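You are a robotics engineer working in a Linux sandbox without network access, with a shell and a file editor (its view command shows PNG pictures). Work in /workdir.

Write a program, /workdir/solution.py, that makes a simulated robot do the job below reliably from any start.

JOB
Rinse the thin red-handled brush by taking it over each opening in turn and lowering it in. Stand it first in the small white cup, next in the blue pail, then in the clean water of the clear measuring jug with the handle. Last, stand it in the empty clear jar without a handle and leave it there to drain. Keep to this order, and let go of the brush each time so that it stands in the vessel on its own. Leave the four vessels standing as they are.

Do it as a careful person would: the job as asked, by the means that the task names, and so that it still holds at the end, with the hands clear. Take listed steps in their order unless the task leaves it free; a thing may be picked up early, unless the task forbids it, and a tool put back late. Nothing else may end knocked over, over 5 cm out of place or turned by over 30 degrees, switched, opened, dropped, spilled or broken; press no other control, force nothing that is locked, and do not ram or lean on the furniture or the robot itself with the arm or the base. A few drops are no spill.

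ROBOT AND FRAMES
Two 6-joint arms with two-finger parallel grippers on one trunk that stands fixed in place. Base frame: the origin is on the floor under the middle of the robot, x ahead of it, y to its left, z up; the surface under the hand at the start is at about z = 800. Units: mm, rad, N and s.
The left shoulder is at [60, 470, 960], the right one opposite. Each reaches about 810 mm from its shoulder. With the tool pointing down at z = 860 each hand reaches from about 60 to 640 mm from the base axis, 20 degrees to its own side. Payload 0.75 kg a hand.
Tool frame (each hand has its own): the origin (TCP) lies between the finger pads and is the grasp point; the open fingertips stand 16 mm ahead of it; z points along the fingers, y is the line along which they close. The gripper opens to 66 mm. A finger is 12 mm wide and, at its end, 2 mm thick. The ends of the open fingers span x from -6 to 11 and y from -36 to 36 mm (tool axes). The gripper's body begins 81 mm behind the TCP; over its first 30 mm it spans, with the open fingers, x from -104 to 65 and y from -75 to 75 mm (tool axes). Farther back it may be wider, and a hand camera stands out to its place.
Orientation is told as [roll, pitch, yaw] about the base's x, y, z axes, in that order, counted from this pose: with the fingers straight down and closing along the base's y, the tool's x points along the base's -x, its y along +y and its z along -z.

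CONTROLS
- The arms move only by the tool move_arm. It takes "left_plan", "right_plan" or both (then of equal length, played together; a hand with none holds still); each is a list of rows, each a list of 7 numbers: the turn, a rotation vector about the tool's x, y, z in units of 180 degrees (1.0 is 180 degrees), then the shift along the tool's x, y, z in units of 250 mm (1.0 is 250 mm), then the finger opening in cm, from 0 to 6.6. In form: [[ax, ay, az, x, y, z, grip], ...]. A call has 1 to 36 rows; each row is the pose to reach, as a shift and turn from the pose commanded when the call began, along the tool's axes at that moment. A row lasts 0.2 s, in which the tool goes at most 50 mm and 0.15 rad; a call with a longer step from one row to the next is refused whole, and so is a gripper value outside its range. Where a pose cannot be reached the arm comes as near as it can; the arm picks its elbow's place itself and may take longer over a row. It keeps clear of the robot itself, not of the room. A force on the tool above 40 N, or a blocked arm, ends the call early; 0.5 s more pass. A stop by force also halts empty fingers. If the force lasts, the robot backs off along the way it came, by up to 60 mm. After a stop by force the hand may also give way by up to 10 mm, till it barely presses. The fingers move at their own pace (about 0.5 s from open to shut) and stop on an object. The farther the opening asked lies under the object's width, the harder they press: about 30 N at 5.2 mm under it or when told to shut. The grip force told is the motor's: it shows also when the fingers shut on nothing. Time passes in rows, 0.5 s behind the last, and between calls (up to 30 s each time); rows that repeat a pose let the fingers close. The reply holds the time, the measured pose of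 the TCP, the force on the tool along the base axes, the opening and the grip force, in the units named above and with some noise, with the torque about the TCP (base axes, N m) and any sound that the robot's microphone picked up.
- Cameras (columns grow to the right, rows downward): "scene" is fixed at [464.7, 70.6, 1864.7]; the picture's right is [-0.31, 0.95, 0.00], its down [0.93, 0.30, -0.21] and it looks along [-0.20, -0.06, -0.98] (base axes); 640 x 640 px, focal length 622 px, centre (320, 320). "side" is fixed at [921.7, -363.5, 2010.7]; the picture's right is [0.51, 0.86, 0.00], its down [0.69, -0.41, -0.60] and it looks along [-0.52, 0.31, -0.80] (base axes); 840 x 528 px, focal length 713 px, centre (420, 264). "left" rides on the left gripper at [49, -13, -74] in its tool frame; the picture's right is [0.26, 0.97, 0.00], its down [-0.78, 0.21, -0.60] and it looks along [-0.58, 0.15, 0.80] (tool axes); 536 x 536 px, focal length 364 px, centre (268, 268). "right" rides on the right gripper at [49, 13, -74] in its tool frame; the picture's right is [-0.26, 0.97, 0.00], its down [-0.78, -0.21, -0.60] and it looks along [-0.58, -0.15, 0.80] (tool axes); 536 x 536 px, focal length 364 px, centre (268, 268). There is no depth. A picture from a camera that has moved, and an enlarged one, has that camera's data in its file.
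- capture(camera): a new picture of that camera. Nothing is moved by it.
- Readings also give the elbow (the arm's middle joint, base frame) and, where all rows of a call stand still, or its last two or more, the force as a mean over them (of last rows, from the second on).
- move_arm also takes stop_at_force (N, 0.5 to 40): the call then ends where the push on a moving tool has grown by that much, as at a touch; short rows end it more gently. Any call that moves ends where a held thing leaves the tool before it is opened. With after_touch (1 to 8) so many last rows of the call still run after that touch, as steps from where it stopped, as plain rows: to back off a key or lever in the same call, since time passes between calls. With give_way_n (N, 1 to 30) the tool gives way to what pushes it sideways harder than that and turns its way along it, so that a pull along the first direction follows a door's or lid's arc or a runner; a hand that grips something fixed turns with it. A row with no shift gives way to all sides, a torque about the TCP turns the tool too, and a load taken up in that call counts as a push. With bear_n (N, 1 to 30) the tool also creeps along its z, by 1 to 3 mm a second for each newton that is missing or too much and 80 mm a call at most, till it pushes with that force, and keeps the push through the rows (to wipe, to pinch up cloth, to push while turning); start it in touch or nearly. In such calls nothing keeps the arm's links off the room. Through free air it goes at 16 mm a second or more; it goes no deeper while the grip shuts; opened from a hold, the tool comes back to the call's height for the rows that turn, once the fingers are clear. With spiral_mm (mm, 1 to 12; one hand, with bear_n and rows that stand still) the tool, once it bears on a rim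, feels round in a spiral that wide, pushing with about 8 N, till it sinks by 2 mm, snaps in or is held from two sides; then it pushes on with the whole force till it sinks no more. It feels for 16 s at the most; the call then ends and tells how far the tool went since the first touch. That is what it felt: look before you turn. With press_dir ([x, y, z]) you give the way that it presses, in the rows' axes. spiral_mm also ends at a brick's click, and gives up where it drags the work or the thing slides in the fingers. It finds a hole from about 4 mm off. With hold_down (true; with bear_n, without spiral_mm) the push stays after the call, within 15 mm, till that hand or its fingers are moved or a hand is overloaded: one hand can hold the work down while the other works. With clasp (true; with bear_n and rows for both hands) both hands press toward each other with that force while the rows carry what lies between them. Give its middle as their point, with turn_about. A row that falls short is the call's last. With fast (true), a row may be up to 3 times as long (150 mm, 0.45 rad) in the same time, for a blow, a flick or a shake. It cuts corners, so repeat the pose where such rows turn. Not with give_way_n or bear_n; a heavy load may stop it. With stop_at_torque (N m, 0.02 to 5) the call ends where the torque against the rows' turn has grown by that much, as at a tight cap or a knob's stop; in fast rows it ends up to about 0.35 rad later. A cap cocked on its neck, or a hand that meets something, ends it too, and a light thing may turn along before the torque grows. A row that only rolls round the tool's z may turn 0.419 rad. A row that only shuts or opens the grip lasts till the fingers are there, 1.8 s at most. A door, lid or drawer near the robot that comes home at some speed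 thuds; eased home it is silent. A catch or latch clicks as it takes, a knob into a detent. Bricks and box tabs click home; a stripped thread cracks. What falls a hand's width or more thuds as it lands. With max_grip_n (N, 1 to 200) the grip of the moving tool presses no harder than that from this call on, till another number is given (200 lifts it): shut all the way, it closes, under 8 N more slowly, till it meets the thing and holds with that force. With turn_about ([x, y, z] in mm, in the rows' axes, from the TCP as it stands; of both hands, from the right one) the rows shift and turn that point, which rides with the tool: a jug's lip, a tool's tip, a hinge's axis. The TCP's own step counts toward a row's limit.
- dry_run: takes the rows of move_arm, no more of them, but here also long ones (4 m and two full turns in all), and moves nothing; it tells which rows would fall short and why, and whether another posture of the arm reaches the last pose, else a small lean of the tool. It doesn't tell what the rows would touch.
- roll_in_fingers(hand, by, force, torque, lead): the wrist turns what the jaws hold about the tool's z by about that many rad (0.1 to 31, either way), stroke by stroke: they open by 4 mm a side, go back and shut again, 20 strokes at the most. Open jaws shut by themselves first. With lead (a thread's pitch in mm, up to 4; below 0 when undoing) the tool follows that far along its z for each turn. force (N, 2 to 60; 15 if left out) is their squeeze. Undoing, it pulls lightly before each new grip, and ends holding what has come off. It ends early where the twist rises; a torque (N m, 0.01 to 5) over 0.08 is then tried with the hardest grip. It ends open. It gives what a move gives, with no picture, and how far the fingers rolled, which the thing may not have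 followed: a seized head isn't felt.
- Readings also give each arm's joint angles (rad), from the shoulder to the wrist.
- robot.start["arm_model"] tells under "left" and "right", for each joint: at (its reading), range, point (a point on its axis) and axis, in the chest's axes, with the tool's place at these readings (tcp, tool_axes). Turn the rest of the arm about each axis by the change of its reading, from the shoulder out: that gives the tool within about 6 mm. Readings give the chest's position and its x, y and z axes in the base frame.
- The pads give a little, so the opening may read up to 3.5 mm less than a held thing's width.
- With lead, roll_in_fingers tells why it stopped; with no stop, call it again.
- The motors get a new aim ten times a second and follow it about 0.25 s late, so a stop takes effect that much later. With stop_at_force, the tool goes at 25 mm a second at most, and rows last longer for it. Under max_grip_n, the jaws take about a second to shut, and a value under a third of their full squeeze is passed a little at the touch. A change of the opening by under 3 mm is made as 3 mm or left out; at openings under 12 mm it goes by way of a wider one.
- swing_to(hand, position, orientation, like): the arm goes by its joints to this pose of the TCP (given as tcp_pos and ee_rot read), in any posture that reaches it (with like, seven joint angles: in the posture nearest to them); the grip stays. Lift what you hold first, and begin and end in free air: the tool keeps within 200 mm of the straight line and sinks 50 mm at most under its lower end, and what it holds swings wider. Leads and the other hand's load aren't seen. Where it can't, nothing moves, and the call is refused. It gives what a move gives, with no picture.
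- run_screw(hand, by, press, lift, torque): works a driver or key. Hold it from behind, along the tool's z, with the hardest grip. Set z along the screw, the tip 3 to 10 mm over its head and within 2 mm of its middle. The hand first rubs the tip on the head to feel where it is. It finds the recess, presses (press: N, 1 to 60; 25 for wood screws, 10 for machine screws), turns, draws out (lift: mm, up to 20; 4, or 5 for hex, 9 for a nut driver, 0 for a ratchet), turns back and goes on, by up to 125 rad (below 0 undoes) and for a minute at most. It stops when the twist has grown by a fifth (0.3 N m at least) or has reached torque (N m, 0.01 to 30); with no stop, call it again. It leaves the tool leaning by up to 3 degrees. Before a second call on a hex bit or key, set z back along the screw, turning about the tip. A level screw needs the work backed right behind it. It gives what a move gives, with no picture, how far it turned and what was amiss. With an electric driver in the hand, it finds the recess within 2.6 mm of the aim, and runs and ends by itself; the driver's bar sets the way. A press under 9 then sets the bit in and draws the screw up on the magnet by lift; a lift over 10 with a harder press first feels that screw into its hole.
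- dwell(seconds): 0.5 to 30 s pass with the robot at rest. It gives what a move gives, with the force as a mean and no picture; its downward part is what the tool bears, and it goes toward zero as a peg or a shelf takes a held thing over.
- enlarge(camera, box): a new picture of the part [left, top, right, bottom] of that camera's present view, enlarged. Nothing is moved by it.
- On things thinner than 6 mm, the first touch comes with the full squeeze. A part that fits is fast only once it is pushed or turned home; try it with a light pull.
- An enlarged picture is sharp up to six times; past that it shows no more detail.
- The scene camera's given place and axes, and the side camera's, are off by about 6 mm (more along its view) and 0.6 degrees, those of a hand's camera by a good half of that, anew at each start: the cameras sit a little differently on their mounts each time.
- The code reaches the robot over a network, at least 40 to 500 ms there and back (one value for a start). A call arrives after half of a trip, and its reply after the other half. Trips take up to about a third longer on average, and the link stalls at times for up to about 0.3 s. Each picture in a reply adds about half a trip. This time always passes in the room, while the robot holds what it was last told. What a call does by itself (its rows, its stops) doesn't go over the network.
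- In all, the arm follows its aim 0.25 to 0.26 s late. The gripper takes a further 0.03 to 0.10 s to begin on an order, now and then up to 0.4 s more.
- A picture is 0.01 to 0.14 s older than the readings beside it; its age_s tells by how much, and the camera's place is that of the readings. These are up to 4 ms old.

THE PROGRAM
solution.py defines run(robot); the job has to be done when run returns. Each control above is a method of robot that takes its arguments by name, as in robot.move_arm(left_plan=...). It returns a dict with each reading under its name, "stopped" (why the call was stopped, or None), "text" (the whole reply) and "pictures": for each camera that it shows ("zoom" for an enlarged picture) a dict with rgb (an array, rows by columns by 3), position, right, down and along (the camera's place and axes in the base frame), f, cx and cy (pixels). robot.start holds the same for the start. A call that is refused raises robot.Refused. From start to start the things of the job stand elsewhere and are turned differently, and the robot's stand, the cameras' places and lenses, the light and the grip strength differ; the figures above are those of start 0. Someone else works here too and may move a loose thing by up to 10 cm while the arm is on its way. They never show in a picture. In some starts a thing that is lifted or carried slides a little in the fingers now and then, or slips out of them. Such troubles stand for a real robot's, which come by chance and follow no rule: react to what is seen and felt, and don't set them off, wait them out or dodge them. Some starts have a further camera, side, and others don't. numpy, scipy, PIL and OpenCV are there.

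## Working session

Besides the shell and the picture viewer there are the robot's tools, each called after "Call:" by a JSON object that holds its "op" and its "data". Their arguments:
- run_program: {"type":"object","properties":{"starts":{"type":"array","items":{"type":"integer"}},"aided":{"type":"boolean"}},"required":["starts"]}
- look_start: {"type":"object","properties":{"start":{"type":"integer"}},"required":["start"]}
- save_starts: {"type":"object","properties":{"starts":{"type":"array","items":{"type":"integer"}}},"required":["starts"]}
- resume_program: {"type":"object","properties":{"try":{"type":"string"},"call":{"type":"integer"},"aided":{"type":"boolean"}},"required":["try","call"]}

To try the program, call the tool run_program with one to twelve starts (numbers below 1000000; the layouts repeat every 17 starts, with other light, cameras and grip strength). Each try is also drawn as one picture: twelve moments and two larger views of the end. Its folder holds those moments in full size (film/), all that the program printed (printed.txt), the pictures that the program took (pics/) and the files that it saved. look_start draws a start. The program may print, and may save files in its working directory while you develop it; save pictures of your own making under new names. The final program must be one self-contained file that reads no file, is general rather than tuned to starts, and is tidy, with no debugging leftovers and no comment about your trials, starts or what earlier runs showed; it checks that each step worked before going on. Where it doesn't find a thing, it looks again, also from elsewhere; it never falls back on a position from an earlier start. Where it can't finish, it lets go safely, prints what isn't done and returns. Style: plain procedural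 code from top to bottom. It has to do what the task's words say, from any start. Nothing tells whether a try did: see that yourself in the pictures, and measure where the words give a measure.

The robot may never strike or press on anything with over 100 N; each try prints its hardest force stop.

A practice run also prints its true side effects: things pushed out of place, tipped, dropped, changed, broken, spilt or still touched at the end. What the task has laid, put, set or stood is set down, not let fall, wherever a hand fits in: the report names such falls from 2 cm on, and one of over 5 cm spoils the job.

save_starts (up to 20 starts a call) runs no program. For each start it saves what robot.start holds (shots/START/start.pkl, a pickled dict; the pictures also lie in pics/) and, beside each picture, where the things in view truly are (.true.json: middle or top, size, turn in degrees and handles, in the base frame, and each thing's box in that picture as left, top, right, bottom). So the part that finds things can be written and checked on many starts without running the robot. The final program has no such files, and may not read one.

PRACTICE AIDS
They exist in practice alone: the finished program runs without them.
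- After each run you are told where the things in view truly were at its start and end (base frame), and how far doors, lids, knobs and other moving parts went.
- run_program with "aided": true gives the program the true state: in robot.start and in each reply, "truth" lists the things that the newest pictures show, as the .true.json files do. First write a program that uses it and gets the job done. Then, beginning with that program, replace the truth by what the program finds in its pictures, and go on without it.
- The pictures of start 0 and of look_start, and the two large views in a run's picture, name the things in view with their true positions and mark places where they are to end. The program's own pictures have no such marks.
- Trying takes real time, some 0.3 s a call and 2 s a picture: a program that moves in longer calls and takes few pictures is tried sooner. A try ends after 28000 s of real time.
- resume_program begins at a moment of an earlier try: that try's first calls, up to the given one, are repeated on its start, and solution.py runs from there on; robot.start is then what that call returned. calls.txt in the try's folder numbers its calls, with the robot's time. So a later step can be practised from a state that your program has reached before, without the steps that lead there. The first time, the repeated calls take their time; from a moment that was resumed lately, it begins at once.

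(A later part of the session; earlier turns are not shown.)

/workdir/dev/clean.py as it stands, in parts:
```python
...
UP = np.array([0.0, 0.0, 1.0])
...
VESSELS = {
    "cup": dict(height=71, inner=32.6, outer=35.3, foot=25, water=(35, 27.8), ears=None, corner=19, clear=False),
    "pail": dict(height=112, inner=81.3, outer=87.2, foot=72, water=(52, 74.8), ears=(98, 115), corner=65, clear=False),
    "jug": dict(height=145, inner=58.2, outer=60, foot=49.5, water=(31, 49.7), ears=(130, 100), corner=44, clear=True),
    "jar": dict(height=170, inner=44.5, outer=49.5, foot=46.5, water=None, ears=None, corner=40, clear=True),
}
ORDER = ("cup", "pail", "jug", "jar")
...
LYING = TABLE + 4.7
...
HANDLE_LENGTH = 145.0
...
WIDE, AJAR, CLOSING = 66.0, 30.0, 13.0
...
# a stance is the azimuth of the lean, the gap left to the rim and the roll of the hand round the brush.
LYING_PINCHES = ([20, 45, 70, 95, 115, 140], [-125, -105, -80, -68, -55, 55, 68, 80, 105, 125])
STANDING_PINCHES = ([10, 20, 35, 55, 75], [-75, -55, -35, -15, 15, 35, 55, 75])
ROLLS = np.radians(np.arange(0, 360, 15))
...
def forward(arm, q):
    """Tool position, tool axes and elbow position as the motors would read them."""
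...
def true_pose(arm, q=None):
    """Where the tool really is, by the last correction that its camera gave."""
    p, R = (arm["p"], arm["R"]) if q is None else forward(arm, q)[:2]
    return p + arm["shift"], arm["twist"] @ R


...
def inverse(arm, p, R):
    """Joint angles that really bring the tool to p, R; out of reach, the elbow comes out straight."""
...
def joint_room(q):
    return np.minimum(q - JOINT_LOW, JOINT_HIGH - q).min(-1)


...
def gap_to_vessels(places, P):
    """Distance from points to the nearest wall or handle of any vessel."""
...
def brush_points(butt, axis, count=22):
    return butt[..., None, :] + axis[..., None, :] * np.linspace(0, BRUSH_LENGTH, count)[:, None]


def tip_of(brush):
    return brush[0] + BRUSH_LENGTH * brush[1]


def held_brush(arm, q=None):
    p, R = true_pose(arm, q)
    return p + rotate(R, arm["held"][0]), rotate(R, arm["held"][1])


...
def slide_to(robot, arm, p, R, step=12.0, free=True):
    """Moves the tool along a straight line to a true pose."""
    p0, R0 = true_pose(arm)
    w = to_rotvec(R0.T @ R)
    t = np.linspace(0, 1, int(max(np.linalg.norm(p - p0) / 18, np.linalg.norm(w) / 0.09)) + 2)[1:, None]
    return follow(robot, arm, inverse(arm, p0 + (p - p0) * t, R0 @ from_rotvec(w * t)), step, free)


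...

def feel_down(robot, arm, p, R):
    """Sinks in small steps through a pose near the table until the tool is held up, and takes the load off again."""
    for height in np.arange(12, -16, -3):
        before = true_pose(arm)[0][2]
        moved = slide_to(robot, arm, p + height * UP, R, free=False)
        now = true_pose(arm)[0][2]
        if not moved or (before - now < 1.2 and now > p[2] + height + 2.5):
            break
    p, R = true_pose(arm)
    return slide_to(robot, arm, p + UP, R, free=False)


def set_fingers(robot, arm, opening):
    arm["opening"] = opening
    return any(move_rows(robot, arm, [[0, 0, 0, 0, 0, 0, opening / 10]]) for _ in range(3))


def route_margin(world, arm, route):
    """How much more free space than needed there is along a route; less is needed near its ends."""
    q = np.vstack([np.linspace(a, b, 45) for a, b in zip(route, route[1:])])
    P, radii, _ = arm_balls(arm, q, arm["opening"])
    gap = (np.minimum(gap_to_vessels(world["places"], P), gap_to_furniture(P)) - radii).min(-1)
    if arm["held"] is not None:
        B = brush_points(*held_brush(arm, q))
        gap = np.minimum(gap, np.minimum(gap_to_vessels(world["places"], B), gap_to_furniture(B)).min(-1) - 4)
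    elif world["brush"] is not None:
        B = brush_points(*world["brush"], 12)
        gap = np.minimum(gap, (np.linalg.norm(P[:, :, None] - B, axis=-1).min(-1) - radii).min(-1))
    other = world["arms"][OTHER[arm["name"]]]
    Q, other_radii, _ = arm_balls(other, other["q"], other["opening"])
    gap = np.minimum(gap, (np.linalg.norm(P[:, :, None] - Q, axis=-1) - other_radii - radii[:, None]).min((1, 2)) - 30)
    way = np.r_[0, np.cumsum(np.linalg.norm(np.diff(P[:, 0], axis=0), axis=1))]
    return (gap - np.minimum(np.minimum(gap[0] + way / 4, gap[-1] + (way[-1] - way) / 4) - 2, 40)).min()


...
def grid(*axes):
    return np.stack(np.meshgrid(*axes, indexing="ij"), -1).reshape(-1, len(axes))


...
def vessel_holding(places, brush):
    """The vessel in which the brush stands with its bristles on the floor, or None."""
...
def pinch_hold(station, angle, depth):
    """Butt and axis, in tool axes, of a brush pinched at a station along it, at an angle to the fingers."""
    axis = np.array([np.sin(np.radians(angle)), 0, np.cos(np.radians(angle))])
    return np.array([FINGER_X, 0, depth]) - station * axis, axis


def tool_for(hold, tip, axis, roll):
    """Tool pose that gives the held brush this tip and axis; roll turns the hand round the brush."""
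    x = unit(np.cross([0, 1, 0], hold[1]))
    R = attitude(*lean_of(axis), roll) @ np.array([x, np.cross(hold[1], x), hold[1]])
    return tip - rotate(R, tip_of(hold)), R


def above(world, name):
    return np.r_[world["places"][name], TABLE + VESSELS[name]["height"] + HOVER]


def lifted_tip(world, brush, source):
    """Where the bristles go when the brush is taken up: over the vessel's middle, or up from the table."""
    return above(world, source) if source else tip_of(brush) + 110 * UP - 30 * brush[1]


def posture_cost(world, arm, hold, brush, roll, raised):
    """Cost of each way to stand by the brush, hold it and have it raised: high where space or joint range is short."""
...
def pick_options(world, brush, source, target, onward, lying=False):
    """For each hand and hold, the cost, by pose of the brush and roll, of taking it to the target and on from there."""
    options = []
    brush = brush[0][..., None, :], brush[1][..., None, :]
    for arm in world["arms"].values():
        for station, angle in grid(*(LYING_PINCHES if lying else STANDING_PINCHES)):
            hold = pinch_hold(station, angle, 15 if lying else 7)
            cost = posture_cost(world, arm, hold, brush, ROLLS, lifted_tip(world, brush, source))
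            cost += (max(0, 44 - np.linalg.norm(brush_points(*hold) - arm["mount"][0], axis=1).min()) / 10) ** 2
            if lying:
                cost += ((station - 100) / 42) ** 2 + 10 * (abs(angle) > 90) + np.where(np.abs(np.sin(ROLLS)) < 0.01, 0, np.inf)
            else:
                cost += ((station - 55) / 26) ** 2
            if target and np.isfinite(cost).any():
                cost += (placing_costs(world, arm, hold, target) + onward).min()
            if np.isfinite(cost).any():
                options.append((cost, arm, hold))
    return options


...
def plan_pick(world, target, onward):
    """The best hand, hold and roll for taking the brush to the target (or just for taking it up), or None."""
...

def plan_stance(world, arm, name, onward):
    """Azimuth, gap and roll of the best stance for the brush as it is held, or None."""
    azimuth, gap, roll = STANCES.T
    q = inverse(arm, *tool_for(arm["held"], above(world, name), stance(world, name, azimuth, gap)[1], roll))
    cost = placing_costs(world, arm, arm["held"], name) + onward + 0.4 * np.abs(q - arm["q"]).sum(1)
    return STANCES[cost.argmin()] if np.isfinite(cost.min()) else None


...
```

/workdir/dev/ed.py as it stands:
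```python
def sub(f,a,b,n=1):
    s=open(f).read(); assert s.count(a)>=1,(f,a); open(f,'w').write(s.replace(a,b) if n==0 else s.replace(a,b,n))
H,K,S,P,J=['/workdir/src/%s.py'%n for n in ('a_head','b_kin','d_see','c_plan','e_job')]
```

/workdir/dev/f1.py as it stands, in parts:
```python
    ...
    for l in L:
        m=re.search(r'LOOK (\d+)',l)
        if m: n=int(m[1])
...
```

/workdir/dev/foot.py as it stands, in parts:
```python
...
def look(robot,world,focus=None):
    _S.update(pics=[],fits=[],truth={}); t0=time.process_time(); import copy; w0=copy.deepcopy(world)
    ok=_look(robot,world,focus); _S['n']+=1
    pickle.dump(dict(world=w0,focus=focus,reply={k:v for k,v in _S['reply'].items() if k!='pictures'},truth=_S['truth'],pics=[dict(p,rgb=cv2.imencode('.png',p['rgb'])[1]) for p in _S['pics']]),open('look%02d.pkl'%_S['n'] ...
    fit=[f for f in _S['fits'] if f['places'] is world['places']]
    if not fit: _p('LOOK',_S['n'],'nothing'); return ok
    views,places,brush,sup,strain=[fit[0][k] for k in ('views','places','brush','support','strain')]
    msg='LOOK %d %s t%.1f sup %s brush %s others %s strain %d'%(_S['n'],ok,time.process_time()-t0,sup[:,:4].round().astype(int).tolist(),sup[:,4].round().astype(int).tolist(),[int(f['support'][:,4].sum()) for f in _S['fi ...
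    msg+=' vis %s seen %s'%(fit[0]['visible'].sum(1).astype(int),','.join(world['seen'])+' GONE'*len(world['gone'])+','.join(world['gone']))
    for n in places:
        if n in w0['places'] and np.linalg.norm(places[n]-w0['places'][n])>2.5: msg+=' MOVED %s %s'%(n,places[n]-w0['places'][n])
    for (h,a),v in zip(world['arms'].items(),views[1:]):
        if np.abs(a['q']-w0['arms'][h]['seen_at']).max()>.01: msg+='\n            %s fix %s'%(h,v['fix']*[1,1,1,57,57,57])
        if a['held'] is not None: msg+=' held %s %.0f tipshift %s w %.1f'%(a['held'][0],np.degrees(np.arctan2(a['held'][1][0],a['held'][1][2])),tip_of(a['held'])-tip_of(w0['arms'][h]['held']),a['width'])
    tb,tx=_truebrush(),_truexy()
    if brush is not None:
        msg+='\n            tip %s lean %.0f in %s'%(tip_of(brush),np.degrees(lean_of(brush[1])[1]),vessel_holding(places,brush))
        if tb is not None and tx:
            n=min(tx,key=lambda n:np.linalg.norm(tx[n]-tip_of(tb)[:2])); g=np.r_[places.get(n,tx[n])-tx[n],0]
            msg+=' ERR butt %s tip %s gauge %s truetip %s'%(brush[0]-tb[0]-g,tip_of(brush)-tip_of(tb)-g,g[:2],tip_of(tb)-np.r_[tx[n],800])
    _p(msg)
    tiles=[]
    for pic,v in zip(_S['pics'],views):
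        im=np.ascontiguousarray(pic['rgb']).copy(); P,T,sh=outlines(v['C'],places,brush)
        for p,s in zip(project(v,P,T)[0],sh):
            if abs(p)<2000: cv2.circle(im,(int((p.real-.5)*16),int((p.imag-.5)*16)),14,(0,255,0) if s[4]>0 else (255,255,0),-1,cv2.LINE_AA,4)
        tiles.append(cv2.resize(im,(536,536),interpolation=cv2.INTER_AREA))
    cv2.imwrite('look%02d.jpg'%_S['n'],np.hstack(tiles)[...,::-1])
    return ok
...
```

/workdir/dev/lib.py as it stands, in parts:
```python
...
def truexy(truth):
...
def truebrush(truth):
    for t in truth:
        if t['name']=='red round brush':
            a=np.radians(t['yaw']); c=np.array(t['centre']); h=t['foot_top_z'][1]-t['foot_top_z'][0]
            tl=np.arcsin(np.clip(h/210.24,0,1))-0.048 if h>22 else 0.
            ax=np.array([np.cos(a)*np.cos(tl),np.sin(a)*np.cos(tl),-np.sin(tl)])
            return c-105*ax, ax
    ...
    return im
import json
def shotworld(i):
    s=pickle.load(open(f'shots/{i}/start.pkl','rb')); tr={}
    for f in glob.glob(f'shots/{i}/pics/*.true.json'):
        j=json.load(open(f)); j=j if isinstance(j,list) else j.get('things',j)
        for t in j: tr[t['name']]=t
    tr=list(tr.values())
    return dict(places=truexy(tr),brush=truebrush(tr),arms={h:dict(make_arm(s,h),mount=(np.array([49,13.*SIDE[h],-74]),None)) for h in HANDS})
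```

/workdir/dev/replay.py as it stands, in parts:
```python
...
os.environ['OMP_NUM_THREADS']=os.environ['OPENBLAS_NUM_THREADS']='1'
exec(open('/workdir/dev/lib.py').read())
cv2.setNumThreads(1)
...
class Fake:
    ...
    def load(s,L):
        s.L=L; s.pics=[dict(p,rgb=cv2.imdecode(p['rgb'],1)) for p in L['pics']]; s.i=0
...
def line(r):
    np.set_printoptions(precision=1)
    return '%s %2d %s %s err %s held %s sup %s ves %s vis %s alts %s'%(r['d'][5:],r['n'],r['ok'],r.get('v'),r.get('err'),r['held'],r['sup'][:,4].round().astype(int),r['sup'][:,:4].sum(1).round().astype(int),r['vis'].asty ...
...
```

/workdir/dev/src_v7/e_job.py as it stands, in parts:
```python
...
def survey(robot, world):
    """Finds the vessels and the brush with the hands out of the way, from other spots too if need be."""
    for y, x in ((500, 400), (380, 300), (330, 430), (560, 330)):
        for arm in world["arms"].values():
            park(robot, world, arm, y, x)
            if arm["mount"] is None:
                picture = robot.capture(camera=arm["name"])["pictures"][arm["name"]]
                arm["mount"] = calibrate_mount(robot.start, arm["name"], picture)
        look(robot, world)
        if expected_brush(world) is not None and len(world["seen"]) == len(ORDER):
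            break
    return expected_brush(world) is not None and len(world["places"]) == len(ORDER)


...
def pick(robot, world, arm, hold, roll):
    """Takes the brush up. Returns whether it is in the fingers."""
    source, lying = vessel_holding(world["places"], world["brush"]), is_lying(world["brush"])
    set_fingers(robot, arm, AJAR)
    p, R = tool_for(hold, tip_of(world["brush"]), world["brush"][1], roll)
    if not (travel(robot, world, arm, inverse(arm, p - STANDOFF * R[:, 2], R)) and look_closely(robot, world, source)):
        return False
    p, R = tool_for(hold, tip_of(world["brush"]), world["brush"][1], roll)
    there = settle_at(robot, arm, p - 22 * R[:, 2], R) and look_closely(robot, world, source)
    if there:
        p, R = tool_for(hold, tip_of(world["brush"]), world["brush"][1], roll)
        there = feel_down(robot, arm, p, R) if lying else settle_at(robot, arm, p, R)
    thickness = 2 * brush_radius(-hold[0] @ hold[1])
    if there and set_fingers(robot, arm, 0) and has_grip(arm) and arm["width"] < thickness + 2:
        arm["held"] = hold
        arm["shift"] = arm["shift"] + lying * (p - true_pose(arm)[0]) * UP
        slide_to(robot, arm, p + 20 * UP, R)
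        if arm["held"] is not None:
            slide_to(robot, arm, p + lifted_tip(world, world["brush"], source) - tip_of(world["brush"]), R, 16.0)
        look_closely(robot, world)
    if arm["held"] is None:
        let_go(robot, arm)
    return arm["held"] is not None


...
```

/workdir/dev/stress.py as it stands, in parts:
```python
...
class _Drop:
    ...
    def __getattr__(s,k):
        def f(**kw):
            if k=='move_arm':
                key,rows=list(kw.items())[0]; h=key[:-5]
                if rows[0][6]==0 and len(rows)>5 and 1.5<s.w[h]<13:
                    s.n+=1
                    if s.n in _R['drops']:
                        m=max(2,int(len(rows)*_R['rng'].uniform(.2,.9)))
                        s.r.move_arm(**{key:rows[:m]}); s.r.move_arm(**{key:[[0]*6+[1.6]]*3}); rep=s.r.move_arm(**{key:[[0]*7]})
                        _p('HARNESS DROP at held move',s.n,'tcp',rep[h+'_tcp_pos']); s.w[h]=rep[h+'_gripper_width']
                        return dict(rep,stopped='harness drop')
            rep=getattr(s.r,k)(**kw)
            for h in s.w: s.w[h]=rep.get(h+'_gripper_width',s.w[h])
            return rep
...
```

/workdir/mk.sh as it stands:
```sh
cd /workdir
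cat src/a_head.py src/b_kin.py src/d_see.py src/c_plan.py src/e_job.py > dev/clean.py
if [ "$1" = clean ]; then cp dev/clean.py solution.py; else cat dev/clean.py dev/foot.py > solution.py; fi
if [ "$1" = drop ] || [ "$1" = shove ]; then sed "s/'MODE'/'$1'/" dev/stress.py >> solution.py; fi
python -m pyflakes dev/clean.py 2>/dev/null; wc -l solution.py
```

```bash
cd /workdir; cat > dev/lie.py <<'EOF'
# offline: which pinches reach a brush that lies at random near the vessels
import os; os.environ['OMP_NUM_THREADS']=os.environ['OPENBLAS_NUM_THREADS']='1'
exec(open('dev/lib.py').read())
ST=[8,20,45,70,95,115,140,165,188]; AN=[-135,-125,-105,-80,-68,-55,-45,45,55,68,80,105,125,135]
def poses(world,rng,kind,n):
    out=[]; path=np.array([world['brush'][0][:2]+105*world['brush'][1][:2]]+[world['places'][k] for k in ORDER])
    while len(out)<n:
        a=rng.uniform(0,7); d=np.array([np.cos(a),np.sin(a)])
        if kind=='drop':
            i=rng.integers(4); m=path[i]+rng.uniform()*(path[i+1]-path[i])+d*170*rng.uniform()**.5; az=rng.uniform(0,7)
        else: m=path[0]+d*rng.uniform(30,100); az=np.pi/2+rng.normal(0,.15)
        ax=np.array([np.cos(az),np.sin(az),0]); b=np.r_[m,LYING]-105*ax,ax; B=brush_points(*b)
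        if gap_to_vessels(world['places'],B).min()>4 and B[:,0].min()>path[0][0]-110: out.append(b)
    return out
res=[]
for i in map(int,sys.argv[2:]):
    world=shotworld(i); rng=np.random.default_rng(i)
    for kind,n in (('drop',24),('moved',10)):
        for b in poses(world,rng,kind,n):
            C=np.zeros((2,len(ST),len(AN),24)); bb=b[0][None],b[1][None]
            for h,arm in enumerate(world['arms'].values()):
                for j,s in enumerate(ST):
                    for k,an in enumerate(AN):
                        C[h,j,k]=np.inf; sel=np.abs(np.sin(ROLLS))<.72
                        C[h,j,k,sel]=posture_cost(world,arm,pinch_hold(s,an,15),bb,ROLLS[sel],lifted_tip(world,bb,None))
            res.append((i,kind,b,C))
pickle.dump(res,open(f'dev/lie_{sys.argv[1]}.pkl','wb'))
EOF
(timeout 550 python dev/lie.py a 0 1 2 3 4 5 6 7 8 & timeout 550 python dev/lie.py b 9 10 11 12 13 14 15 16; wait)
cat > dev/lie2.py <<'EOF'
exec(open('dev/lib.py').read())
R=pickle.load(open('dev/lie_a.pkl','rb'))+pickle.load(open('dev/lie_b.pkl','rb'))
ST=np.array([8,20,45,70,95,115,140,165,188]); AN=np.array([-135,-125,-105,-80,-68,-55,-45,45,55,68,80,105,125,135])
def frac(st,an,roll):
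    m=np.isin(ST,st)[:,None,None]&np.isin(np.abs(AN),an)[None,:,None]&(np.abs(np.sin(ROLLS))<np.sin(np.radians(roll+1)))
    return ' '.join('%s %.1f%%'%(k,100*np.mean([not np.isfinite(r[3][:,m]).any() for r in R if r[1]==k])) for k in ('drop','moved'))
s0=[20,45,70,95,115,140]; a0=[55,68,80,105,125]
for name,st,an in (('now',s0,a0),('+8',s0+[8],a0),('+165',s0+[165],a0),('+165,188',s0+[165,188],a0),('+45/135',s0,a0+[45,135]),('+8,45',s0+[8],a0+[45,135]),('+8,165,45',s0+[8,165],a0+[45,135]),('all',ST,np.abs(AN))):
    print('%-12s'%name,' | '.join('roll %d: %s'%(r,frac(st,an,r)) for r in (0,15,30,45)))
EOF
python dev/lie2.py
```

```text
now          roll 0: drop 48.0% moved 1.8% | roll 15: drop 37.0% moved 0.0% | roll 30: drop 32.6% moved 0.0% | roll 45: drop 29.2% moved 0.0%
+8           roll 0: drop 46.1% moved 0.6% | roll 15: drop 34.1% moved 0.0% | roll 30: drop 28.4% moved 0.0% | roll 45: drop 25.0% moved 0.0%
+165         roll 0: drop 45.8% moved 1.8% | roll 15: drop 33.3% moved 0.0% | roll 30: drop 28.7% moved 0.0% | roll 45: drop 25.7% moved 0.0%
+165,188     roll 0: drop 43.4% moved 1.8% | roll 15: drop 31.4% moved 0.0% | roll 30: drop 27.0% moved 0.0% | roll 45: drop 23.8% moved 0.0%
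+45/135      roll 0: drop 47.1% moved 1.8% | roll 15: drop 34.8% moved 0.0% | roll 30: drop 30.1% moved 0.0% | roll 45: drop 27.2% moved 0.0%
+8,45        roll 0: drop 44.4% moved 0.6% | roll 15: drop 32.4% moved 0.0% | roll 30: drop 27.5% moved 0.0% | roll 45: drop 24.5% moved 0.0%
+8,165,45    roll 0: drop 41.7% moved 0.6% | roll 15: drop 29.7% moved 0.0% | roll 30: drop 24.3% moved 0.0% | roll 45: drop 21.6% moved 0.0%
all          roll 0: drop 39.5% moved 0.6% | roll 15: drop 27.9% moved 0.0% | roll 30: drop 22.8% moved 0.0% | roll 45: drop 19.9% moved 0.0%
```

```bash
cd /workdir; cat >> dev/lie2.py <<'EOF'
tiles=[]
for i in range(16):
    w=shotworld(i); im=np.full((330,480,3),255,np.uint8); f=lambda p:(int((p[1]+500)*.48),int((p[0]-100)*.48))
    for k,xy in w['places'].items():
        cv2.circle(im,f(xy),int(VESSELS[k]['outer']*.48),(90,90,90),1)
        if VESSELS[k]['ears']: cv2.circle(im,f(xy),int(VESSELS[k]['ears'][1]*.48),(210,210,210),1)
    m=np.isin(ST,s0)[:,None,None]&np.isin(np.abs(AN),a0)[None,:,None]&(np.abs(np.sin(ROLLS))<.01)
    m2=np.ones((len(ST),len(AN),1),bool)&(np.abs(np.sin(ROLLS))<.51)
    for r in R:
        if r[0]==i and r[1]=='drop':
            c=(0,170,0) if np.isfinite(r[3][:,m]).any() else (255,120,0) if np.isfinite(r[3][:,m2]).any() else (0,0,255)
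            cv2.line(im,f(r[2][0]),f(tip_of(r[2])),c,1,cv2.LINE_AA); cv2.circle(im,f(r[2][0]),3,c,-1)
    cv2.rectangle(im,(0,0),(479,329),(0,0,0)); cv2.putText(im,str(i),(5,20),0,.6,(0,0,0)); tiles.append(im)
cv2.imwrite('dev/a.png',np.vstack([np.hstack(tiles[k:k+4]) for k in range(0,16,4)]))
EOF
python dev/lie2.py >/dev/null
```

```text
(no output)
```

View /workdir/dev/a.png

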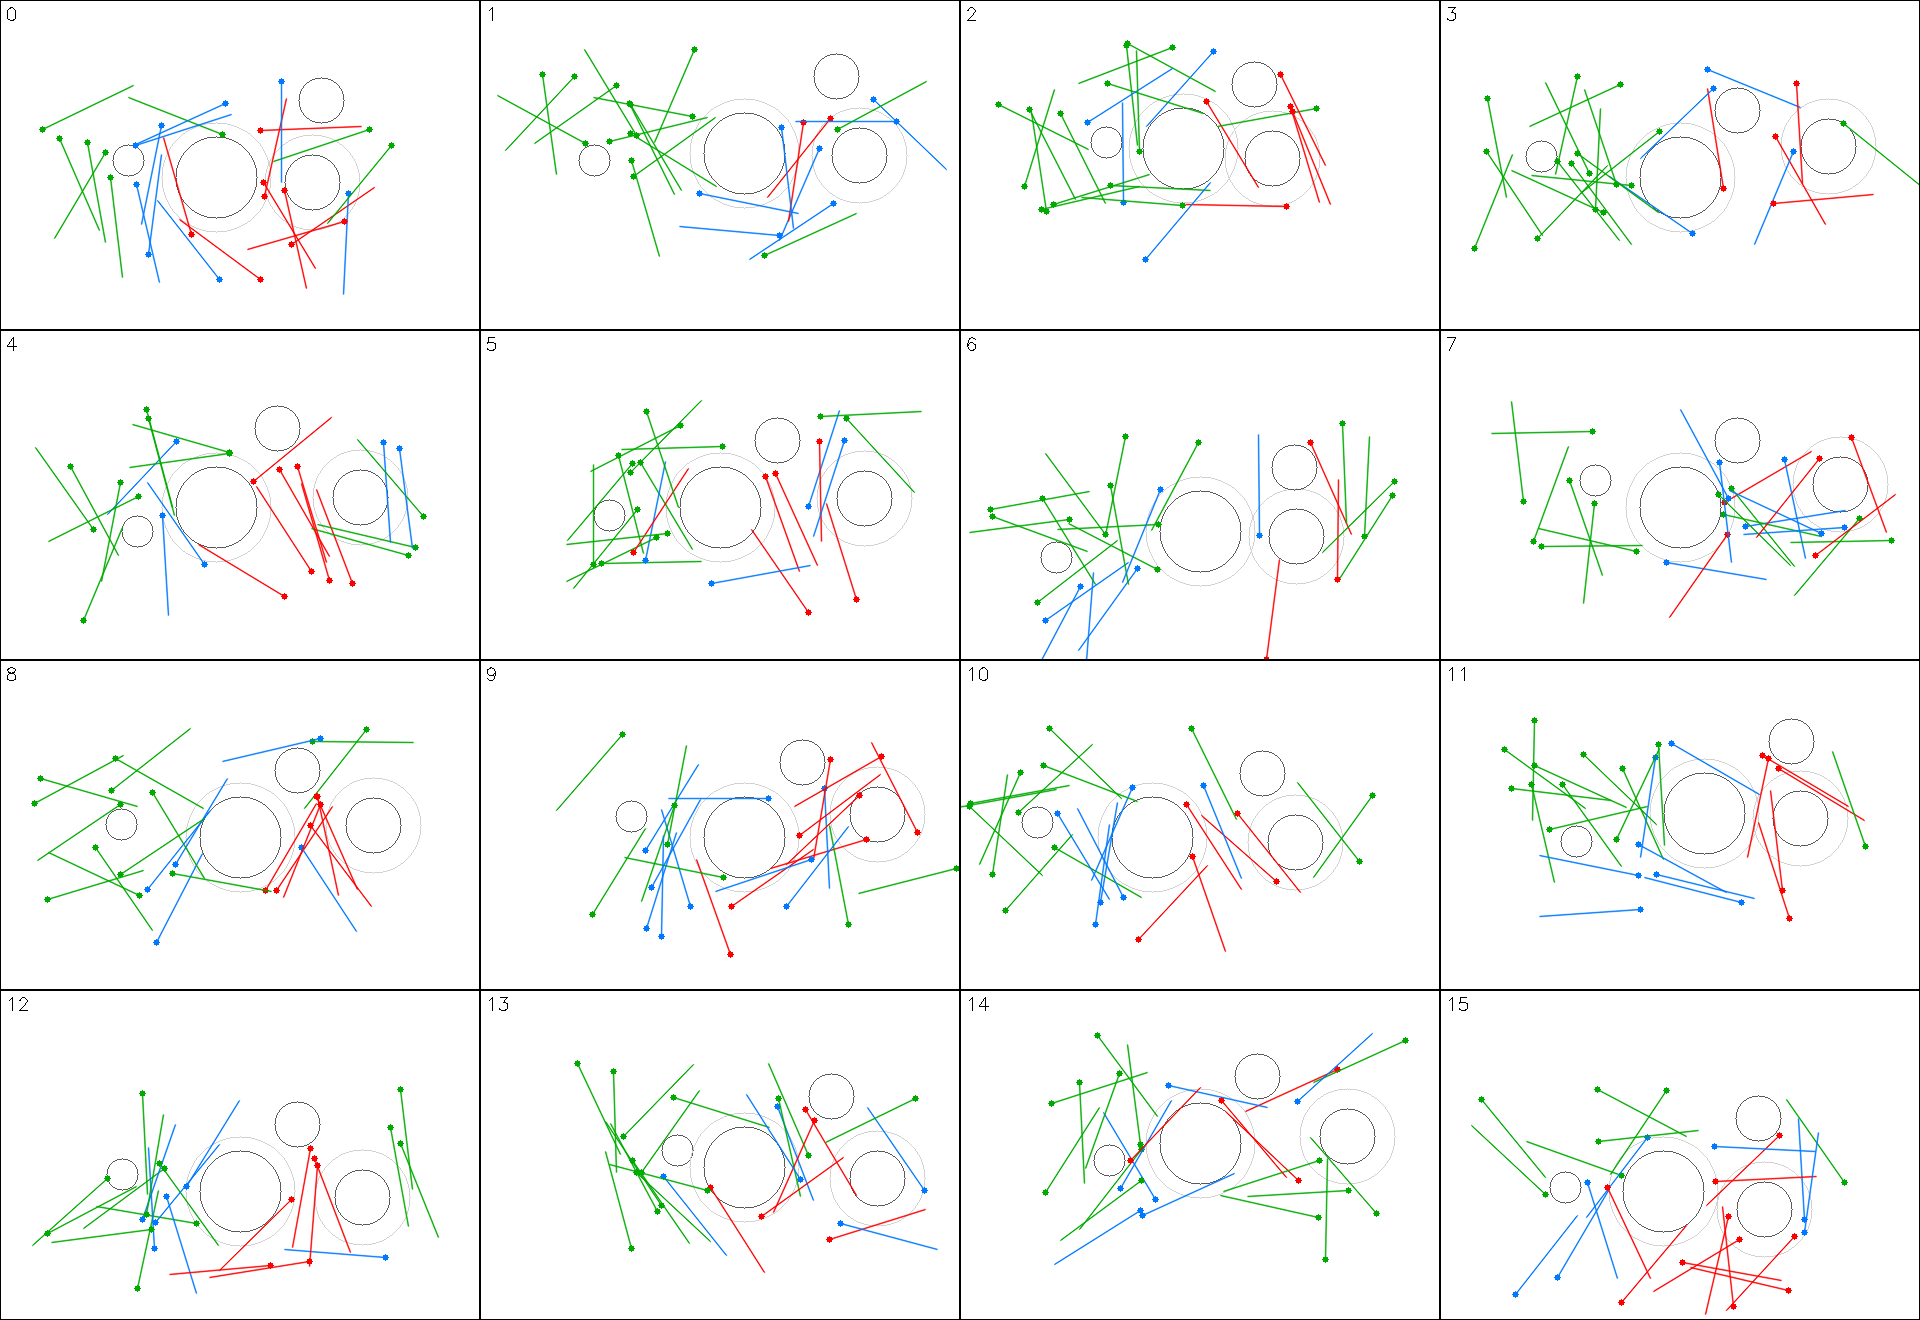

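```bash
cd /workdir; python - <<'EOF'
exec(open('dev/lib.py').read())
import re
for f in sorted(glob.glob('runs/01[2-8]_*/log.txt')):
    L=open(f).read().split('\n'); pend=False; n=0
    for l in L:
        m=re.search(r'LOOK (\d+)',l)
        if m: n=int(m.group(1))
        if 'HARNESS DROP' in l: pend=l.split('tcp')[1]
        if pend and ('survey' in l or '=====' in l and 'True' in l):
            D=pickle.load(open(f.replace('log.txt','look%02d.pkl'%n),'rb')); t=D['truth'].get('red round brush')
            tx=truexy(list(D['truth'].values())); b=truebrush(list(D['truth'].values()))
            print(f.split('/')[1],pend,t and (np.round(t['centre']),round(t['yaw']),np.round(t['foot_top_z'])),b and vessel_holding(tx,b)); pend=False
EOF
```

```text
012_start4000  [504.5, -259.4, 923.8] (array([ 513., -259.,  889.]), 134, array([801., 978.])) cup
012_start4000  [279.8, 102.9, 1204.8] (array([305., 139., 908.]), -58, array([ 803., 1012.])) jar
012_start4001  [597.1, -390.1, 1039.2] (array([ 652., -403.,  805.]), 144, array([798., 812.])) None
012_start4002  [309.7, 151.4, 1065.0] (array([324., 147., 907.]), -85, array([ 803., 1011.])) jar
012_start4003  [507.4, -287.5, 984.2] (array([ 471., -272.,  889.]), 142, array([801., 978.])) cup
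012_start4003  [388.0, 99.2, 1090.4] (array([357.,  19., 805.]), 49, array([798., 812.])) None
012_start4005  [314.9, 112.5, 1045.3] (array([318., 122., 904.]), 18, array([ 802., 1006.])) jar
012_start4007  [435.7, 0.7, 1007.6] (array([507.,   7., 868.]), -27, array([800., 936.])) pail
012_start4007  [376.9, 173.1, 1107.9] (array([388., 105., 903.]), 98, array([ 802., 1004.])) jar
014_start4001  [518.2, -167.0, 1094.5] (array([579., -94., 805.]), -116, array([798., 812.])) None
014_start4001  [413.1, -152.3, 1056.7] (array([ 400., -141.,  805.]), -83, array([800., 811.])) None
014_start4003  [505.0, -288.1, 980.8] (array([ 473., -271.,  889.]), 144, array([801., 978.])) cup
014_start4003  [388.7, 102.0, 1088.7] (array([400.,  60., 805.]), 40, array([798., 812.])) None
014_start4016  [407.0, -31.8, 1085.8] (array([457., -41., 868.]), -19, array([799., 936.])) pail
014_start4017  [356.2, -5.8, 1058.2] (array([474.,  26., 869.]), -49, array([799., 940.])) pail
014_start4017  [440.9, 335.5, 956.7] (array([452., 315., 890.]), -76, array([801., 980.])) jug
014_start4020  [434.3, 3.0, 906.8] (array([456.,  -9., 868.]), 7, array([800., 936.])) pail
014_start4021  [382.3, 46.5, 1012.4] (array([458.,  60., 868.]), -59, array([799., 937.])) pail
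014_start4022  [349.4, -290.3, 906.9] (array([ 348., -296.,  805.]), 91, array([798., 812.])) None
014_start4022  [327.0, 140.0, 1196.4] (array([433.,  83., 805.]), 104, array([796., 814.])) None
014_start4023  [240.0, 173.9, 1225.2] (array([259., 261., 908.]), -77, array([ 803., 1012.])) jar
014_start4023  [404.3, 338.9, 1161.2] (array([260., 492., 809.]), -51, array([800., 817.])) None
014_start4024  [408.7, -21.6, 1135.8] (array([536.,   7., 868.]), -131, array([799., 937.])) pail
014_start4025  [366.9, 59.3, 1028.8] (array([455.,  54., 868.]), 1, array([799., 936.])) pail
018_start4034  [510.7, -261.0, 961.8] (array([ 525., -269.,  896.]), 135, array([823., 968.])) None
018_start4034  [532.4, -248.7, 916.1] (array([455.,   1., 867.]), 1, array([800., 935.])) pail
018_start4035  [456.8, 245.5, 1062.8] (array([526., 182., 887.]), 94, array([800., 975.])) jug
018_start4036  [394.8, -43.3, 944.8] (array([463., -16., 868.]), 37, array([799., 937.])) pail
018_start4036  [343.0, 58.9, 1208.6] (array([344., 111., 903.]), 124, array([ 802., 1004.])) jar
018_start4038  [454.2, -11.6, 1076.2] (array([572., -17., 810.]), -161, array([797., 822.])) None
018_start4039  [350.9, -295.5, 925.0] (array([ 350., -303.,  805.]), 91, array([798., 812.])) None
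018_start4039  [357.7, 37.5, 1120.6] (array([429.,  28., 805.]), 0, array([796., 814.])) None
018_start4040  [305.7, 79.9, 1047.2] (array([407.,  64., 868.]), -14, array([799., 937.])) pail
018_start4040  [263.0, 193.2, 996.0] (array([271., 221., 900.]), 78, array([801., 999.])) jar
018_start4041  [493.4, -257.8, 1006.9] (array([ 510., -275.,  889.]), 128, array([801., 977.])) cup
018_start4041  [430.8, 230.1, 1170.6] (array([504., 252., 898.]), 16, array([801., 996.])) jug
018_start4042  [354.1, -142.6, 871.4] (array([ 351., -130.,  805.]), 90, array([798., 812.])) None
018_start4042  [323.6, 188.4, 1093.0] (array([326., 202., 908.]), 102, array([ 803., 1012.])) jar
018_start4043  [358.2, -2.3, 942.6] (array([406.,   0., 867.]), 0, array([800., 935.])) pail
018_start4043  [367.4, 266.8, 1039.1] (array([449., 291., 902.]), 151, array([ 802., 1002.])) jug
018_start4044  [448.3, 198.2, 1163.7] (array([548., 167., 891.]), 31, array([800., 981.])) jug
018_start4045  [395.8, -149.1, 878.7] (array([ 398., -137.,  805.]), 90, array([798., 812.])) None
018_start4045  [499.0, 124.5, 969.3] (array([512.,  63., 868.]), -70, array([800., 935.])) pail
```

```bash
cd /workdir; cat > dev/lie3.py <<'EOF'
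import os; os.environ['OMP_NUM_THREADS']=os.environ['OPENBLAS_NUM_THREADS']='1'
exec(open('dev/lib.py').read())
import copy
R=pickle.load(open('dev/lie_a.pkl','rb'))+pickle.load(open('dev/lie_b.pkl','rb'))
ST=np.array([8,20,45,70,95,115,140,165,188]); AN=np.array([-135,-125,-105,-80,-68,-55,-45,45,55,68,80,105,125,135])
sel=np.abs(np.sin(ROLLS))<.51
D=[r for r in R if r[1]=='drop']; bad=[r for r in D if not np.isfinite(r[3][...,sel]).any()]
W={i:shotworld(i) for i in range(17)}
def ok(r,places=None,st=ST,an=AN,rolls=ROLLS[sel],lift=lambda b:tip_of(b)+110*UP-30*b[1]):
    w=dict(W[r[0]]); bb=r[2][0][None],r[2][1][None]
    if places is not None: w['places']=places
    return any(np.isfinite(posture_cost(w,arm,pinch_hold(s,a,15),bb,rolls,lift(bb))).any() for arm in w['arms'].values() for s in st for a in an)
pc=lambda **k:'%.1f%%'%(100*sum(not ok(r,**k) for r in bad)/len(D))
print(len(bad),len(D)); print('no vessels',pc(places={}))
print('straight lift',pc(lift=lambda b:tip_of(b)+110*UP)); print('low lift',pc(lift=lambda b:tip_of(b)+30*UP))
print('more angles',pc(an=[-145,-115,-92,-35,35,92,115,145]))
print('station 200',pc(st=[200]))
V=copy.deepcopy(VESSELS)
for k in ('pail','jug'):
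    VESSELS[k]['ears']=None; print('no ears',k,pc()); VESSELS[k]['ears']=V[k]['ears']
VESSELS['pail']['ears']=VESSELS['jug']['ears']=None; print('no ears',pc())
EOF
timeout 560 python dev/lie3.py
```

```text
93 408
no vessels 1.0%
straight lift 18.4%
low lift 17.2%
more angles 21.8%
station 200 21.3%
no ears pail 18.9%
no ears jug 11.0%
no ears 8.1%
```

```bash
cd /workdir; cat > /tmp/e.py <<'EOF'
exec(open('/workdir/dev/ed.py').read())
sub(H,'''LYING_PINCHES = ([20, 45, 70, 95, 115, 140], [-125, -105, -80, -68, -55, 55, 68, 80, 105, 125])''',
'''LYING_PINCHES = ([9, 20, 45, 70, 95, 115, 140, 160, 178], [-135, -120, -100, -80, -68, -55, -45, 45, 55, 68, 80, 100, 120, 135])''')
sub(K,'''def route_margin(world, arm, route):
    """How much more free space than needed there is along a route; less is needed near its ends."""
    q = np.vstack([np.linspace(a, b, 45) for a, b in zip(route, route[1:])])
    P, radii, _''','''def free_space(world, arm, q):
    """The gap between the arm, with what it holds, and everything else, in each of these postures."""
    P, radii, _''')
sub(K,'''    gap = np.minimum(gap, (np.linalg.norm(P[:, :, None] - Q, axis=-1) - other_radii - radii[:, None]).min((1, 2)) - 30)
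    way = np.r_[0, np.cumsum(np.linalg.norm(np.diff(P[:, 0], axis=0), axis=1))]
''','''    return np.minimum(gap, (np.linalg.norm(P[:, :, None] - Q, axis=-1) - other_radii - radii[:, None]).min((1, 2)) - 30)


def route_margin(world, arm, route):
    """How much more free space than needed there is along a route; less is needed near its ends."""
    q = np.vstack([np.linspace(a, b, 45) for a, b in zip(route, route[1:])])
    gap = free_space(world, arm, q)
    way = np.r_[0, np.cumsum(np.linalg.norm(np.diff(forward(arm, q)[0], axis=0), axis=1))]
''')
sub(K,'''def feel_down(robot, arm, p, R):
    """Sinks in small steps through a pose near the table until the tool is held up, and takes the load off again."""
    for height in np.arange(12, -16, -3):''','''def feel_down(robot, arm, p, R, ease=1.0):
    """Sinks in small steps through a pose near the table until the tool is held up, and eases off by some mm."""
    for height in np.arange(min(12, true_pose(arm)[0][2] - p[2] - 3), -16, -3):''')
sub(K,'''    return slide_to(robot, arm, p + UP, R, free=False)''','''    return slide_to(robot, arm, p + ease * UP, R, free=False)''')
sub(P,'''def lifted_tip(world, brush, source):
    """Where the bristles go when the brush is taken up: over the vessel's middle, or up from the table."""
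    return above(world, source) if source else tip_of(brush) + 110 * UP - 30 * brush[1]


''','')
sub(P,'''    for arm in world["arms"].values():
        for station, angle in grid(*(LYING_PINCHES if lying else STANDING_PINCHES)):
            hold = pinch_hold(station, angle, 15 if lying else 7)
            cost = posture_cost(world, arm, hold, brush, ROLLS, lifted_tip(world, brush, source))
''','''    raised, sideways = above(world, source) if source else tip_of(brush) + 40 * UP, np.abs(np.sin(ROLLS))
    for arm in world["arms"].values():
        for station, angle in grid(*(LYING_PINCHES if lying else STANDING_PINCHES)):
            if target and station > HANDLE_LENGTH:
                continue
            hold = pinch_hold(station, angle, 15 if lying else 7)
            cost = posture_cost(world, arm, hold, brush, ROLLS, raised)
''')
sub(P,'''                cost += ((station - 100) / 42) ** 2 + 10 * (abs(angle) > 90) + np.where(np.abs(np.sin(ROLLS)) < 0.01, 0, np.inf)
''','''                cost += ((station - 100) / 42) ** 2 + 10 * (not 50 < abs(angle) < 90)
                cost += np.where(sideways < 0.55, 60 * sideways, np.inf)
''')
sub(P,'''def plan_stance(''','''def plan_lift(world, arm, source):
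    """The shift that takes the held brush over the middle of its vessel, or else up by the clearest way."""
    if source:
        return above(world, source) - tip_of(held_brush(arm))
    p, R = true_pose(arm)
    shifts = grid([-60, -25, 0, 25, 60], [-60, -25, 0, 25, 60], [40, 90])
    q = inverse(arm, p + np.linspace(0.25, 1, 4)[:, None, None] * shifts, R)
    crowding = np.maximum(0, 30 - free_space(world, arm, q.reshape(-1, 6))).reshape(4, -1)
    cost = (crowding ** 2).sum(0) + np.linalg.norm(shifts - 110 * UP, axis=1) + 1e5 * (joint_room(q).min(0) < 0.02)
    return shifts[cost.argmin()]


def plan_stance(''')
sub(J,'''    thickness = 2''','''    if there and lying and abs(R[2, 1]) > 0.1:
        # With the hand leaning sideways, only the lower finger is on the table, and it rises from it as it closes.
        there = set_fingers(robot, arm, CLOSING) and feel_down(robot, arm, p, R, -2.0)
    thickness = 2''')
sub(J,'''            slide_to(robot, arm, p + lifted_tip(world, world["brush"], source) - tip_of(world["brush"]), R, 16.0)
''','''            slide_to(robot, arm, true_pose(arm)[0] + plan_lift(world, arm, source), R, 16.0)
''')
EOF
python /tmp/e.py; sed -n '/^def pick(/,/^def lower/p' src/e_job.py; grep -n lifted_tip dev/*.py src/*.py | cut -c1-80
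```

```text
def pick(robot, world, arm, hold, roll):
    """Takes the brush up. Returns whether it is in the fingers."""
    source, lying = vessel_holding(world["places"], world["brush"]), is_lying(world["brush"])
    set_fingers(robot, arm, AJAR)
    p, R = tool_for(hold, tip_of(world["brush"]), world["brush"][1], roll)
    if not (travel(robot, world, arm, inverse(arm, p - STANDOFF * R[:, 2], R)) and look_closely(robot, world, source)):
        return False
    p, R = tool_for(hold, tip_of(world["brush"]), world["brush"][1], roll)
    there = settle_at(robot, arm, p - 22 * R[:, 2], R) and look_closely(robot, world, source)
    if there:
        p, R = tool_for(hold, tip_of(world["brush"]), world["brush"][1], roll)
        there = feel_down(robot, arm, p, R) if lying else settle_at(robot, arm, p, R)
    if there and lying and abs(R[2, 1]) > 0.1:
        # With the hand leaning sideways, only the lower finger is on the table, and it rises from it as it closes.
        there = set_fingers(robot, arm, CLOSING) and feel_down(robot, arm, p, R, -2.0)
    thickness = 2 * brush_radius(-hold[0] @ hold[1])
    if there and set_fingers(robot, arm, 0) and has_grip(arm) and arm["width"] < thickness + 2:
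        arm["held"] = hold
        arm["shift"] = arm["shift"] + lying * (p - true_pose(arm)[0]) * UP
        slide_to(robot, arm, p + 20 * UP, R)
        if arm["held"] is not None:
            slide_to(robot, arm, true_pose(arm)[0] + plan_lift(world, arm, source), R, 16.0)
        look_closely(robot, world)
    if arm["held"] is None:
        let_go(robot, arm)
    return arm["held"] is not None


def lower(robot, world, arm, name, azimuth, gap, roll):
dev/clean.py:908:def lifted_tip(world, brush, source):
dev/clean.py:955:            cost = posture_cost(world, arm, hold, brush, ROLLS,
dev/clean.py:1066:            slide_to(robot, arm, p + lifted_tip(world, world["
dev/lie.py:25:                        C[h,j,k,sel]=posture_cost(world,arm,pinch_
dev/t3.py:12:        c1=posture_cost(world,arm,hold,(b[0][None],b[1][None]),np.a
dev/t3.py:13:        arm['q']=inverse(arm,*tool_for(hold,lifted_tip(world,b,src)
```

```bash
cd /workdir; cat > /tmp/e.py <<'EOF'
exec(open('/workdir/dev/ed.py').read())
s=open(P).read(); a=s.index('def plan_lift'); b=s.index('def plan_stance')
open(P,'w').write(s[:a]+'''def plan_lift(world, arm, source, p, R):
    """Where the tool goes from p, R with the brush: over the middle of its vessel, or else up by the clearest way."""
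    if source:
        return above(world, source) - R @ tip_of(arm["held"])
    shifts = grid([-60, -25, 0, 25, 60], [-60, -25, 0, 25, 60], [60, 110])
    q = inverse(arm, p + np.linspace(0.4, 1, 5)[:, None, None] * shifts, R)
    crowding = np.maximum(0, 30 - free_space(world, arm, q.reshape(-1, 6))).reshape(5, -1)
    cost = (crowding ** 2).sum(0) + np.linalg.norm(shifts - 110 * UP, axis=1) + 1e5 * (joint_room(q).min(0) < 0.02)
    return p + shifts[cost.argmin()]


'''+s[b:])
sub(J,'true_pose(arm)[0] + plan_lift(world, arm, source), R, 16.0)','plan_lift(world, arm, source, p, R), R, 16.0)')
sub('/workdir/dev/lib.py','import json','''def lifted_tip(world,b,src): return above(world,src) if src else tip_of(b)+40*UP
import json''')
EOF
python /tmp/e.py; sh mk.sh; awk 'length>130' src/*.py
cat > dev/lie4.py <<'EOF'
import os; os.environ['OMP_NUM_THREADS']=os.environ['OPENBLAS_NUM_THREADS']='1'
exec(open('dev/lib.py').read())
R=pickle.load(open('dev/lie_a.pkl','rb'))+pickle.load(open('dev/lie_b.pkl','rb'))
W={i:shotworld(i) for i in range(17)}; out=[]
for r in R[int(sys.argv[1])::2]:
    w=dict(W[r[0]],brush=r[2]); pl=plan_pick(w,None,0)
    if pl is None: out.append((r[1],None)); continue
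    arm,hold,roll=pl; p,Rr=tool_for(hold,tip_of(r[2]),r[2][1],roll); arm['held']=hold
    g=plan_lift(w,arm,None,p,Rr); q=inverse(arm,p+np.linspace(.4,1,7)[:,None]*(g-p),Rr)
    out.append((r[1],(np.degrees(abs(np.arcsin(np.sin(roll)))),free_space(w,arm,q).min(),joint_room(q).min(),*(g-p)))); arm['held']=None
for k in ('drop','moved'):
    A=np.array([o for kk,o in out if kk==k and o]); print(k,'none %.1f%%'%(100*np.mean([o is None for kk,o in out if kk==k])),'rolled',np.mean(A[:,0]>1).round(2),'gap pct',np.percentile(A[:,1],[0,2,5,10,25,50]),'room',A[:,2].min(),'low',np.mean(A[:,5]<100).round(2))
EOF
(timeout 500 python dev/lie4.py 0 & timeout 500 python dev/lie4.py 1; wait)
```

```text
1280 solution.py
drop none 23.0% rolled 0.26 gap pct [-15.3   -4.39   1.86   6.67  14.74  24.7 ] room 0.036257326955731584 low 0.29
moved none 0.0% rolled 0.02 gap pct [-13.84  -0.61  19.07  21.79  27.23  29.99] room 0.29833379876796107 low 0.04
drop none 17.2% rolled 0.22 gap pct [-15.3  -10.56  -0.35   6.2   12.31  24.7 ] room 0.024500168036667214 low 0.25
moved none 0.0% rolled 0.0 gap pct [-13.84   1.28  14.05  21.89  24.7   28.67] room 0.14883033204780283 low 0.15
```

```bash
cd /workdir; (timeout 560 python dev/t3.py 0 1 2 3 4 5 6 7 8 > /tmp/n1 & timeout 560 python dev/t3.py 9 10 11 12 13 14 15 16 > /tmp/n2; wait); cat /tmp/n1 /tmp/n2 | cut -c1-250
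```

```text
0 r s65 a-55 r0 c0.4[18 33] > az345 g6 r15 c0.7[54 99] | r s75 a-55 r0 c0.0[40 81] > az270 g6 r15 c0.3[10 40] | r s10 a35 r180 c2.5[6 92] > az240 g6 r315 c1.3[17 41] | l s10 a55 r225 c0.4[17 34] > az300 g18 r180 c0.4[14 48] 33s
1 r s94 a80 r180 c0.1[67 47] > az285 g6 r195 c1.2[28 45] | r s55 a35 r180 c0.0[59 99] > az210 g18 r180 c1.0[9 70] | l s75 a-55 r15 c0.4[8 36] > az255 g6 r0 c1.1[12 22] | l s10 a55 r180 c0.1[16 80] > az255 g18 r165 c0.6[11 47] 30s
2 r s94 a80 r180 c0.1[22 29] > az330 g6 r195 c1.4[26 31] | r s75 a-55 r0 c0.1[40 59] > az270 g6 r15 c0.3[10 39] | r s10 a15 r180 c2.5[6 67] > az240 g6 r0 c0.9[19 52] | l s10 a55 r210 c0.2[17 46] > az255 g18 r180 c0.5[14 48] 31s
3 r s112 a-68 r0 c0.3[48 26] > az300 g6 r0 c0.9[12 59] | r s55 a-35 r0 c0.0[59 99] > az210 g18 r0 c0.8[11 53] | l s10 a55 r225 c4.1[5 27] > az285 g6 r180 c0.2[19 79] | l s10 a55 r180 c0.0[16 80] > az285 g18 r180 c0.5[14 48] 26s
4 r s92 a68 r180 c0.1[80 66] > az0 g6 r180 c0.9[30 39] | r s55 a75 r180 c0.2[57 56] > az120 g18 r150 c1.7[8 24] | l s10 a-35 r0 c2.5[6 16] > az105 g6 r345 c0.2[18 99] | l s10 a15 r180 c0.0[15 99] > az150 g18 r30 c0.5[10 82] 28s
5 r s92 a68 r180 c0.1[55 30] > az330 g6 r195 c1.0[29 61] | r s75 a-55 r0 c0.0[40 86] > az180 g18 r330 c1.6[8 32] | l s10 a-15 r0 c2.6[6 16] > az210 g6 r0 c0.2[20 73] | l s10 a15 r180 c0.0[15 53] > az90 g18 r330 c0.6[10 82] 24s
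6 r s92 a-68 r0 c0.1[74 51] > az285 g6 r30 c1.1[28 69] | r s55 a-55 r15 c0.1[60 99] > az165 g32 r315 c2.8[10 37] | l s10 a-15 r0 c2.5[6 39] > az150 g6 r15 c0.2[18 59] | l s10 a-15 r0 c0.0[14 49] > az165 g18 r45 c0.9[8 92] 20s
7 r s65 a-55 r0 c0.4[11 36] > az345 g6 r15 c0.7[54 99] | r s75 a-55 r0 c0.0[40 80] > az180 g18 r330 c1.6[8 32] | l s10 a-15 r0 c2.6[6 16] > az210 g6 r0 c0.2[20 97] | l s10 a15 r180 c0.0[15 80] > az105 g18 r330 c0.5[10 82] 27s
8 r s114 a80 r180 c0.0[29 32] > az315 g6 r180 c1.2[11 38] | r s75 a-55 r0 c0.1[40 91] > az180 g18 r330 c1.6[8 32] | l s10 a-15 r0 c2.6[6 16] > az210 g6 r0 c0.2[20 62] | l s10 a15 r180 c0.0[15 47] > az165 g18 r225 c0.9[8 87] 30s
9 r s114 a80 r180 c0.8[8 22] > az315 g6 r180 c1.1[11 38] | r s55 a-55 r0 c0.1[60 99] > az180 g32 r315 c2.9[10 37] | l s75 a-55 r15 c0.4[8 36] > az240 g6 r0 c1.1[12 22] | l s10 a35 r195 c0.0[15 80] > az210 g18 r210 c0.4[10 70] 37s
10 r s114 a80 r180 c0.2[20 26] > az300 g6 r180 c1.2[11 38] | r s75 a-55 r0 c0.1[40 80] > az150 g6 r345 c0.3[10 40] | l s10 a-15 r0 c2.4[6 45] > az180 g6 r0 c0.2[20 57] | l s10 a15 r180 c0.0[15 49] > az150 g18 r225 c0.9[8 87] 31s
11 r s94 a80 r180 c0.1[67 47] > az300 g6 r195 c1.3[28 45] | r s55 a35 r195 c0.0[59 99] > az210 g18 r180 c1.0[9 70] | l s75 a-55 r15 c0.4[8 35] > az255 g6 r0 c1.1[12 22] | l s10 a55 r195 c0.1[16 63] > az255 g18 r180 c0.6[14 48] 31s
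12 r s114 a80 r180 c0.1[22 28] > az315 g6 r180 c1.2[11 38] | r s55 a-55 r0 c0.1[60 99] > az180 g32 r315 c2.8[10 37] | l s10 a-15 r0 c2.7[6 16] > az195 g6 r15 c0.2[18 67] | l s10 a15 r180 c0.0[15 51] > az90 g18 r345 c0.5[13 82] 26s
13 r s92 a68 r180 c0.1[25 40] > az315 g6 r210 c1.2[26 47] | r s55 a-55 r15 c0.1[56 78] > az180 g32 r315 c2.9[10 37] | l s75 a-55 r15 c0.4[8 36] > az255 g6 r0 c1.1[12 22] | l s10 a55 r195 c0.1[16 68] > az270 g18 r165 c0.6[11 47] 29s
14 r s94 a80 r180 c0.1[67 47] > az330 g6 r195 c1.4[28 40] | r s75 a-55 r0 c0.1[40 62] > az180 g6 r345 c0.7[10 40] | l s75 a-55 r15 c0.4[8 29] > az225 g6 r0 c1.1[12 22] | l s10 a-35 r15 c0.0[15 89] > az195 g18 r30 c0.4[10 80] 28s
15 r s112 a-68 r0 c0.6[28 23] > az330 g6 r15 c1.0[10 58] | r s55 a-55 r15 c0.1[60 99] > az165 g32 r315 c2.8[10 37] | l s10 a15 r180 c2.5[6 38] > az165 g6 r210 c0.3[18 58] | l s10 a15 r195 c0.1[15 44] > az165 g18 r225 c0.9[8 87] 21s
16 r s92 a-68 r0 c0.1[30 37] > az180 g6 r315 c1.6[23 70] | l s55 a35 r330 c1.7[42 25] > az105 g18 r180 c1.2[9 31] | l s10 a-15 r0 c2.5[6 21] > az120 g6 r0 c0.2[20 99] | l s10 a15 r180 c0.0[15 99] > az105 g18 r30 c0.5[10 82] 28s
```

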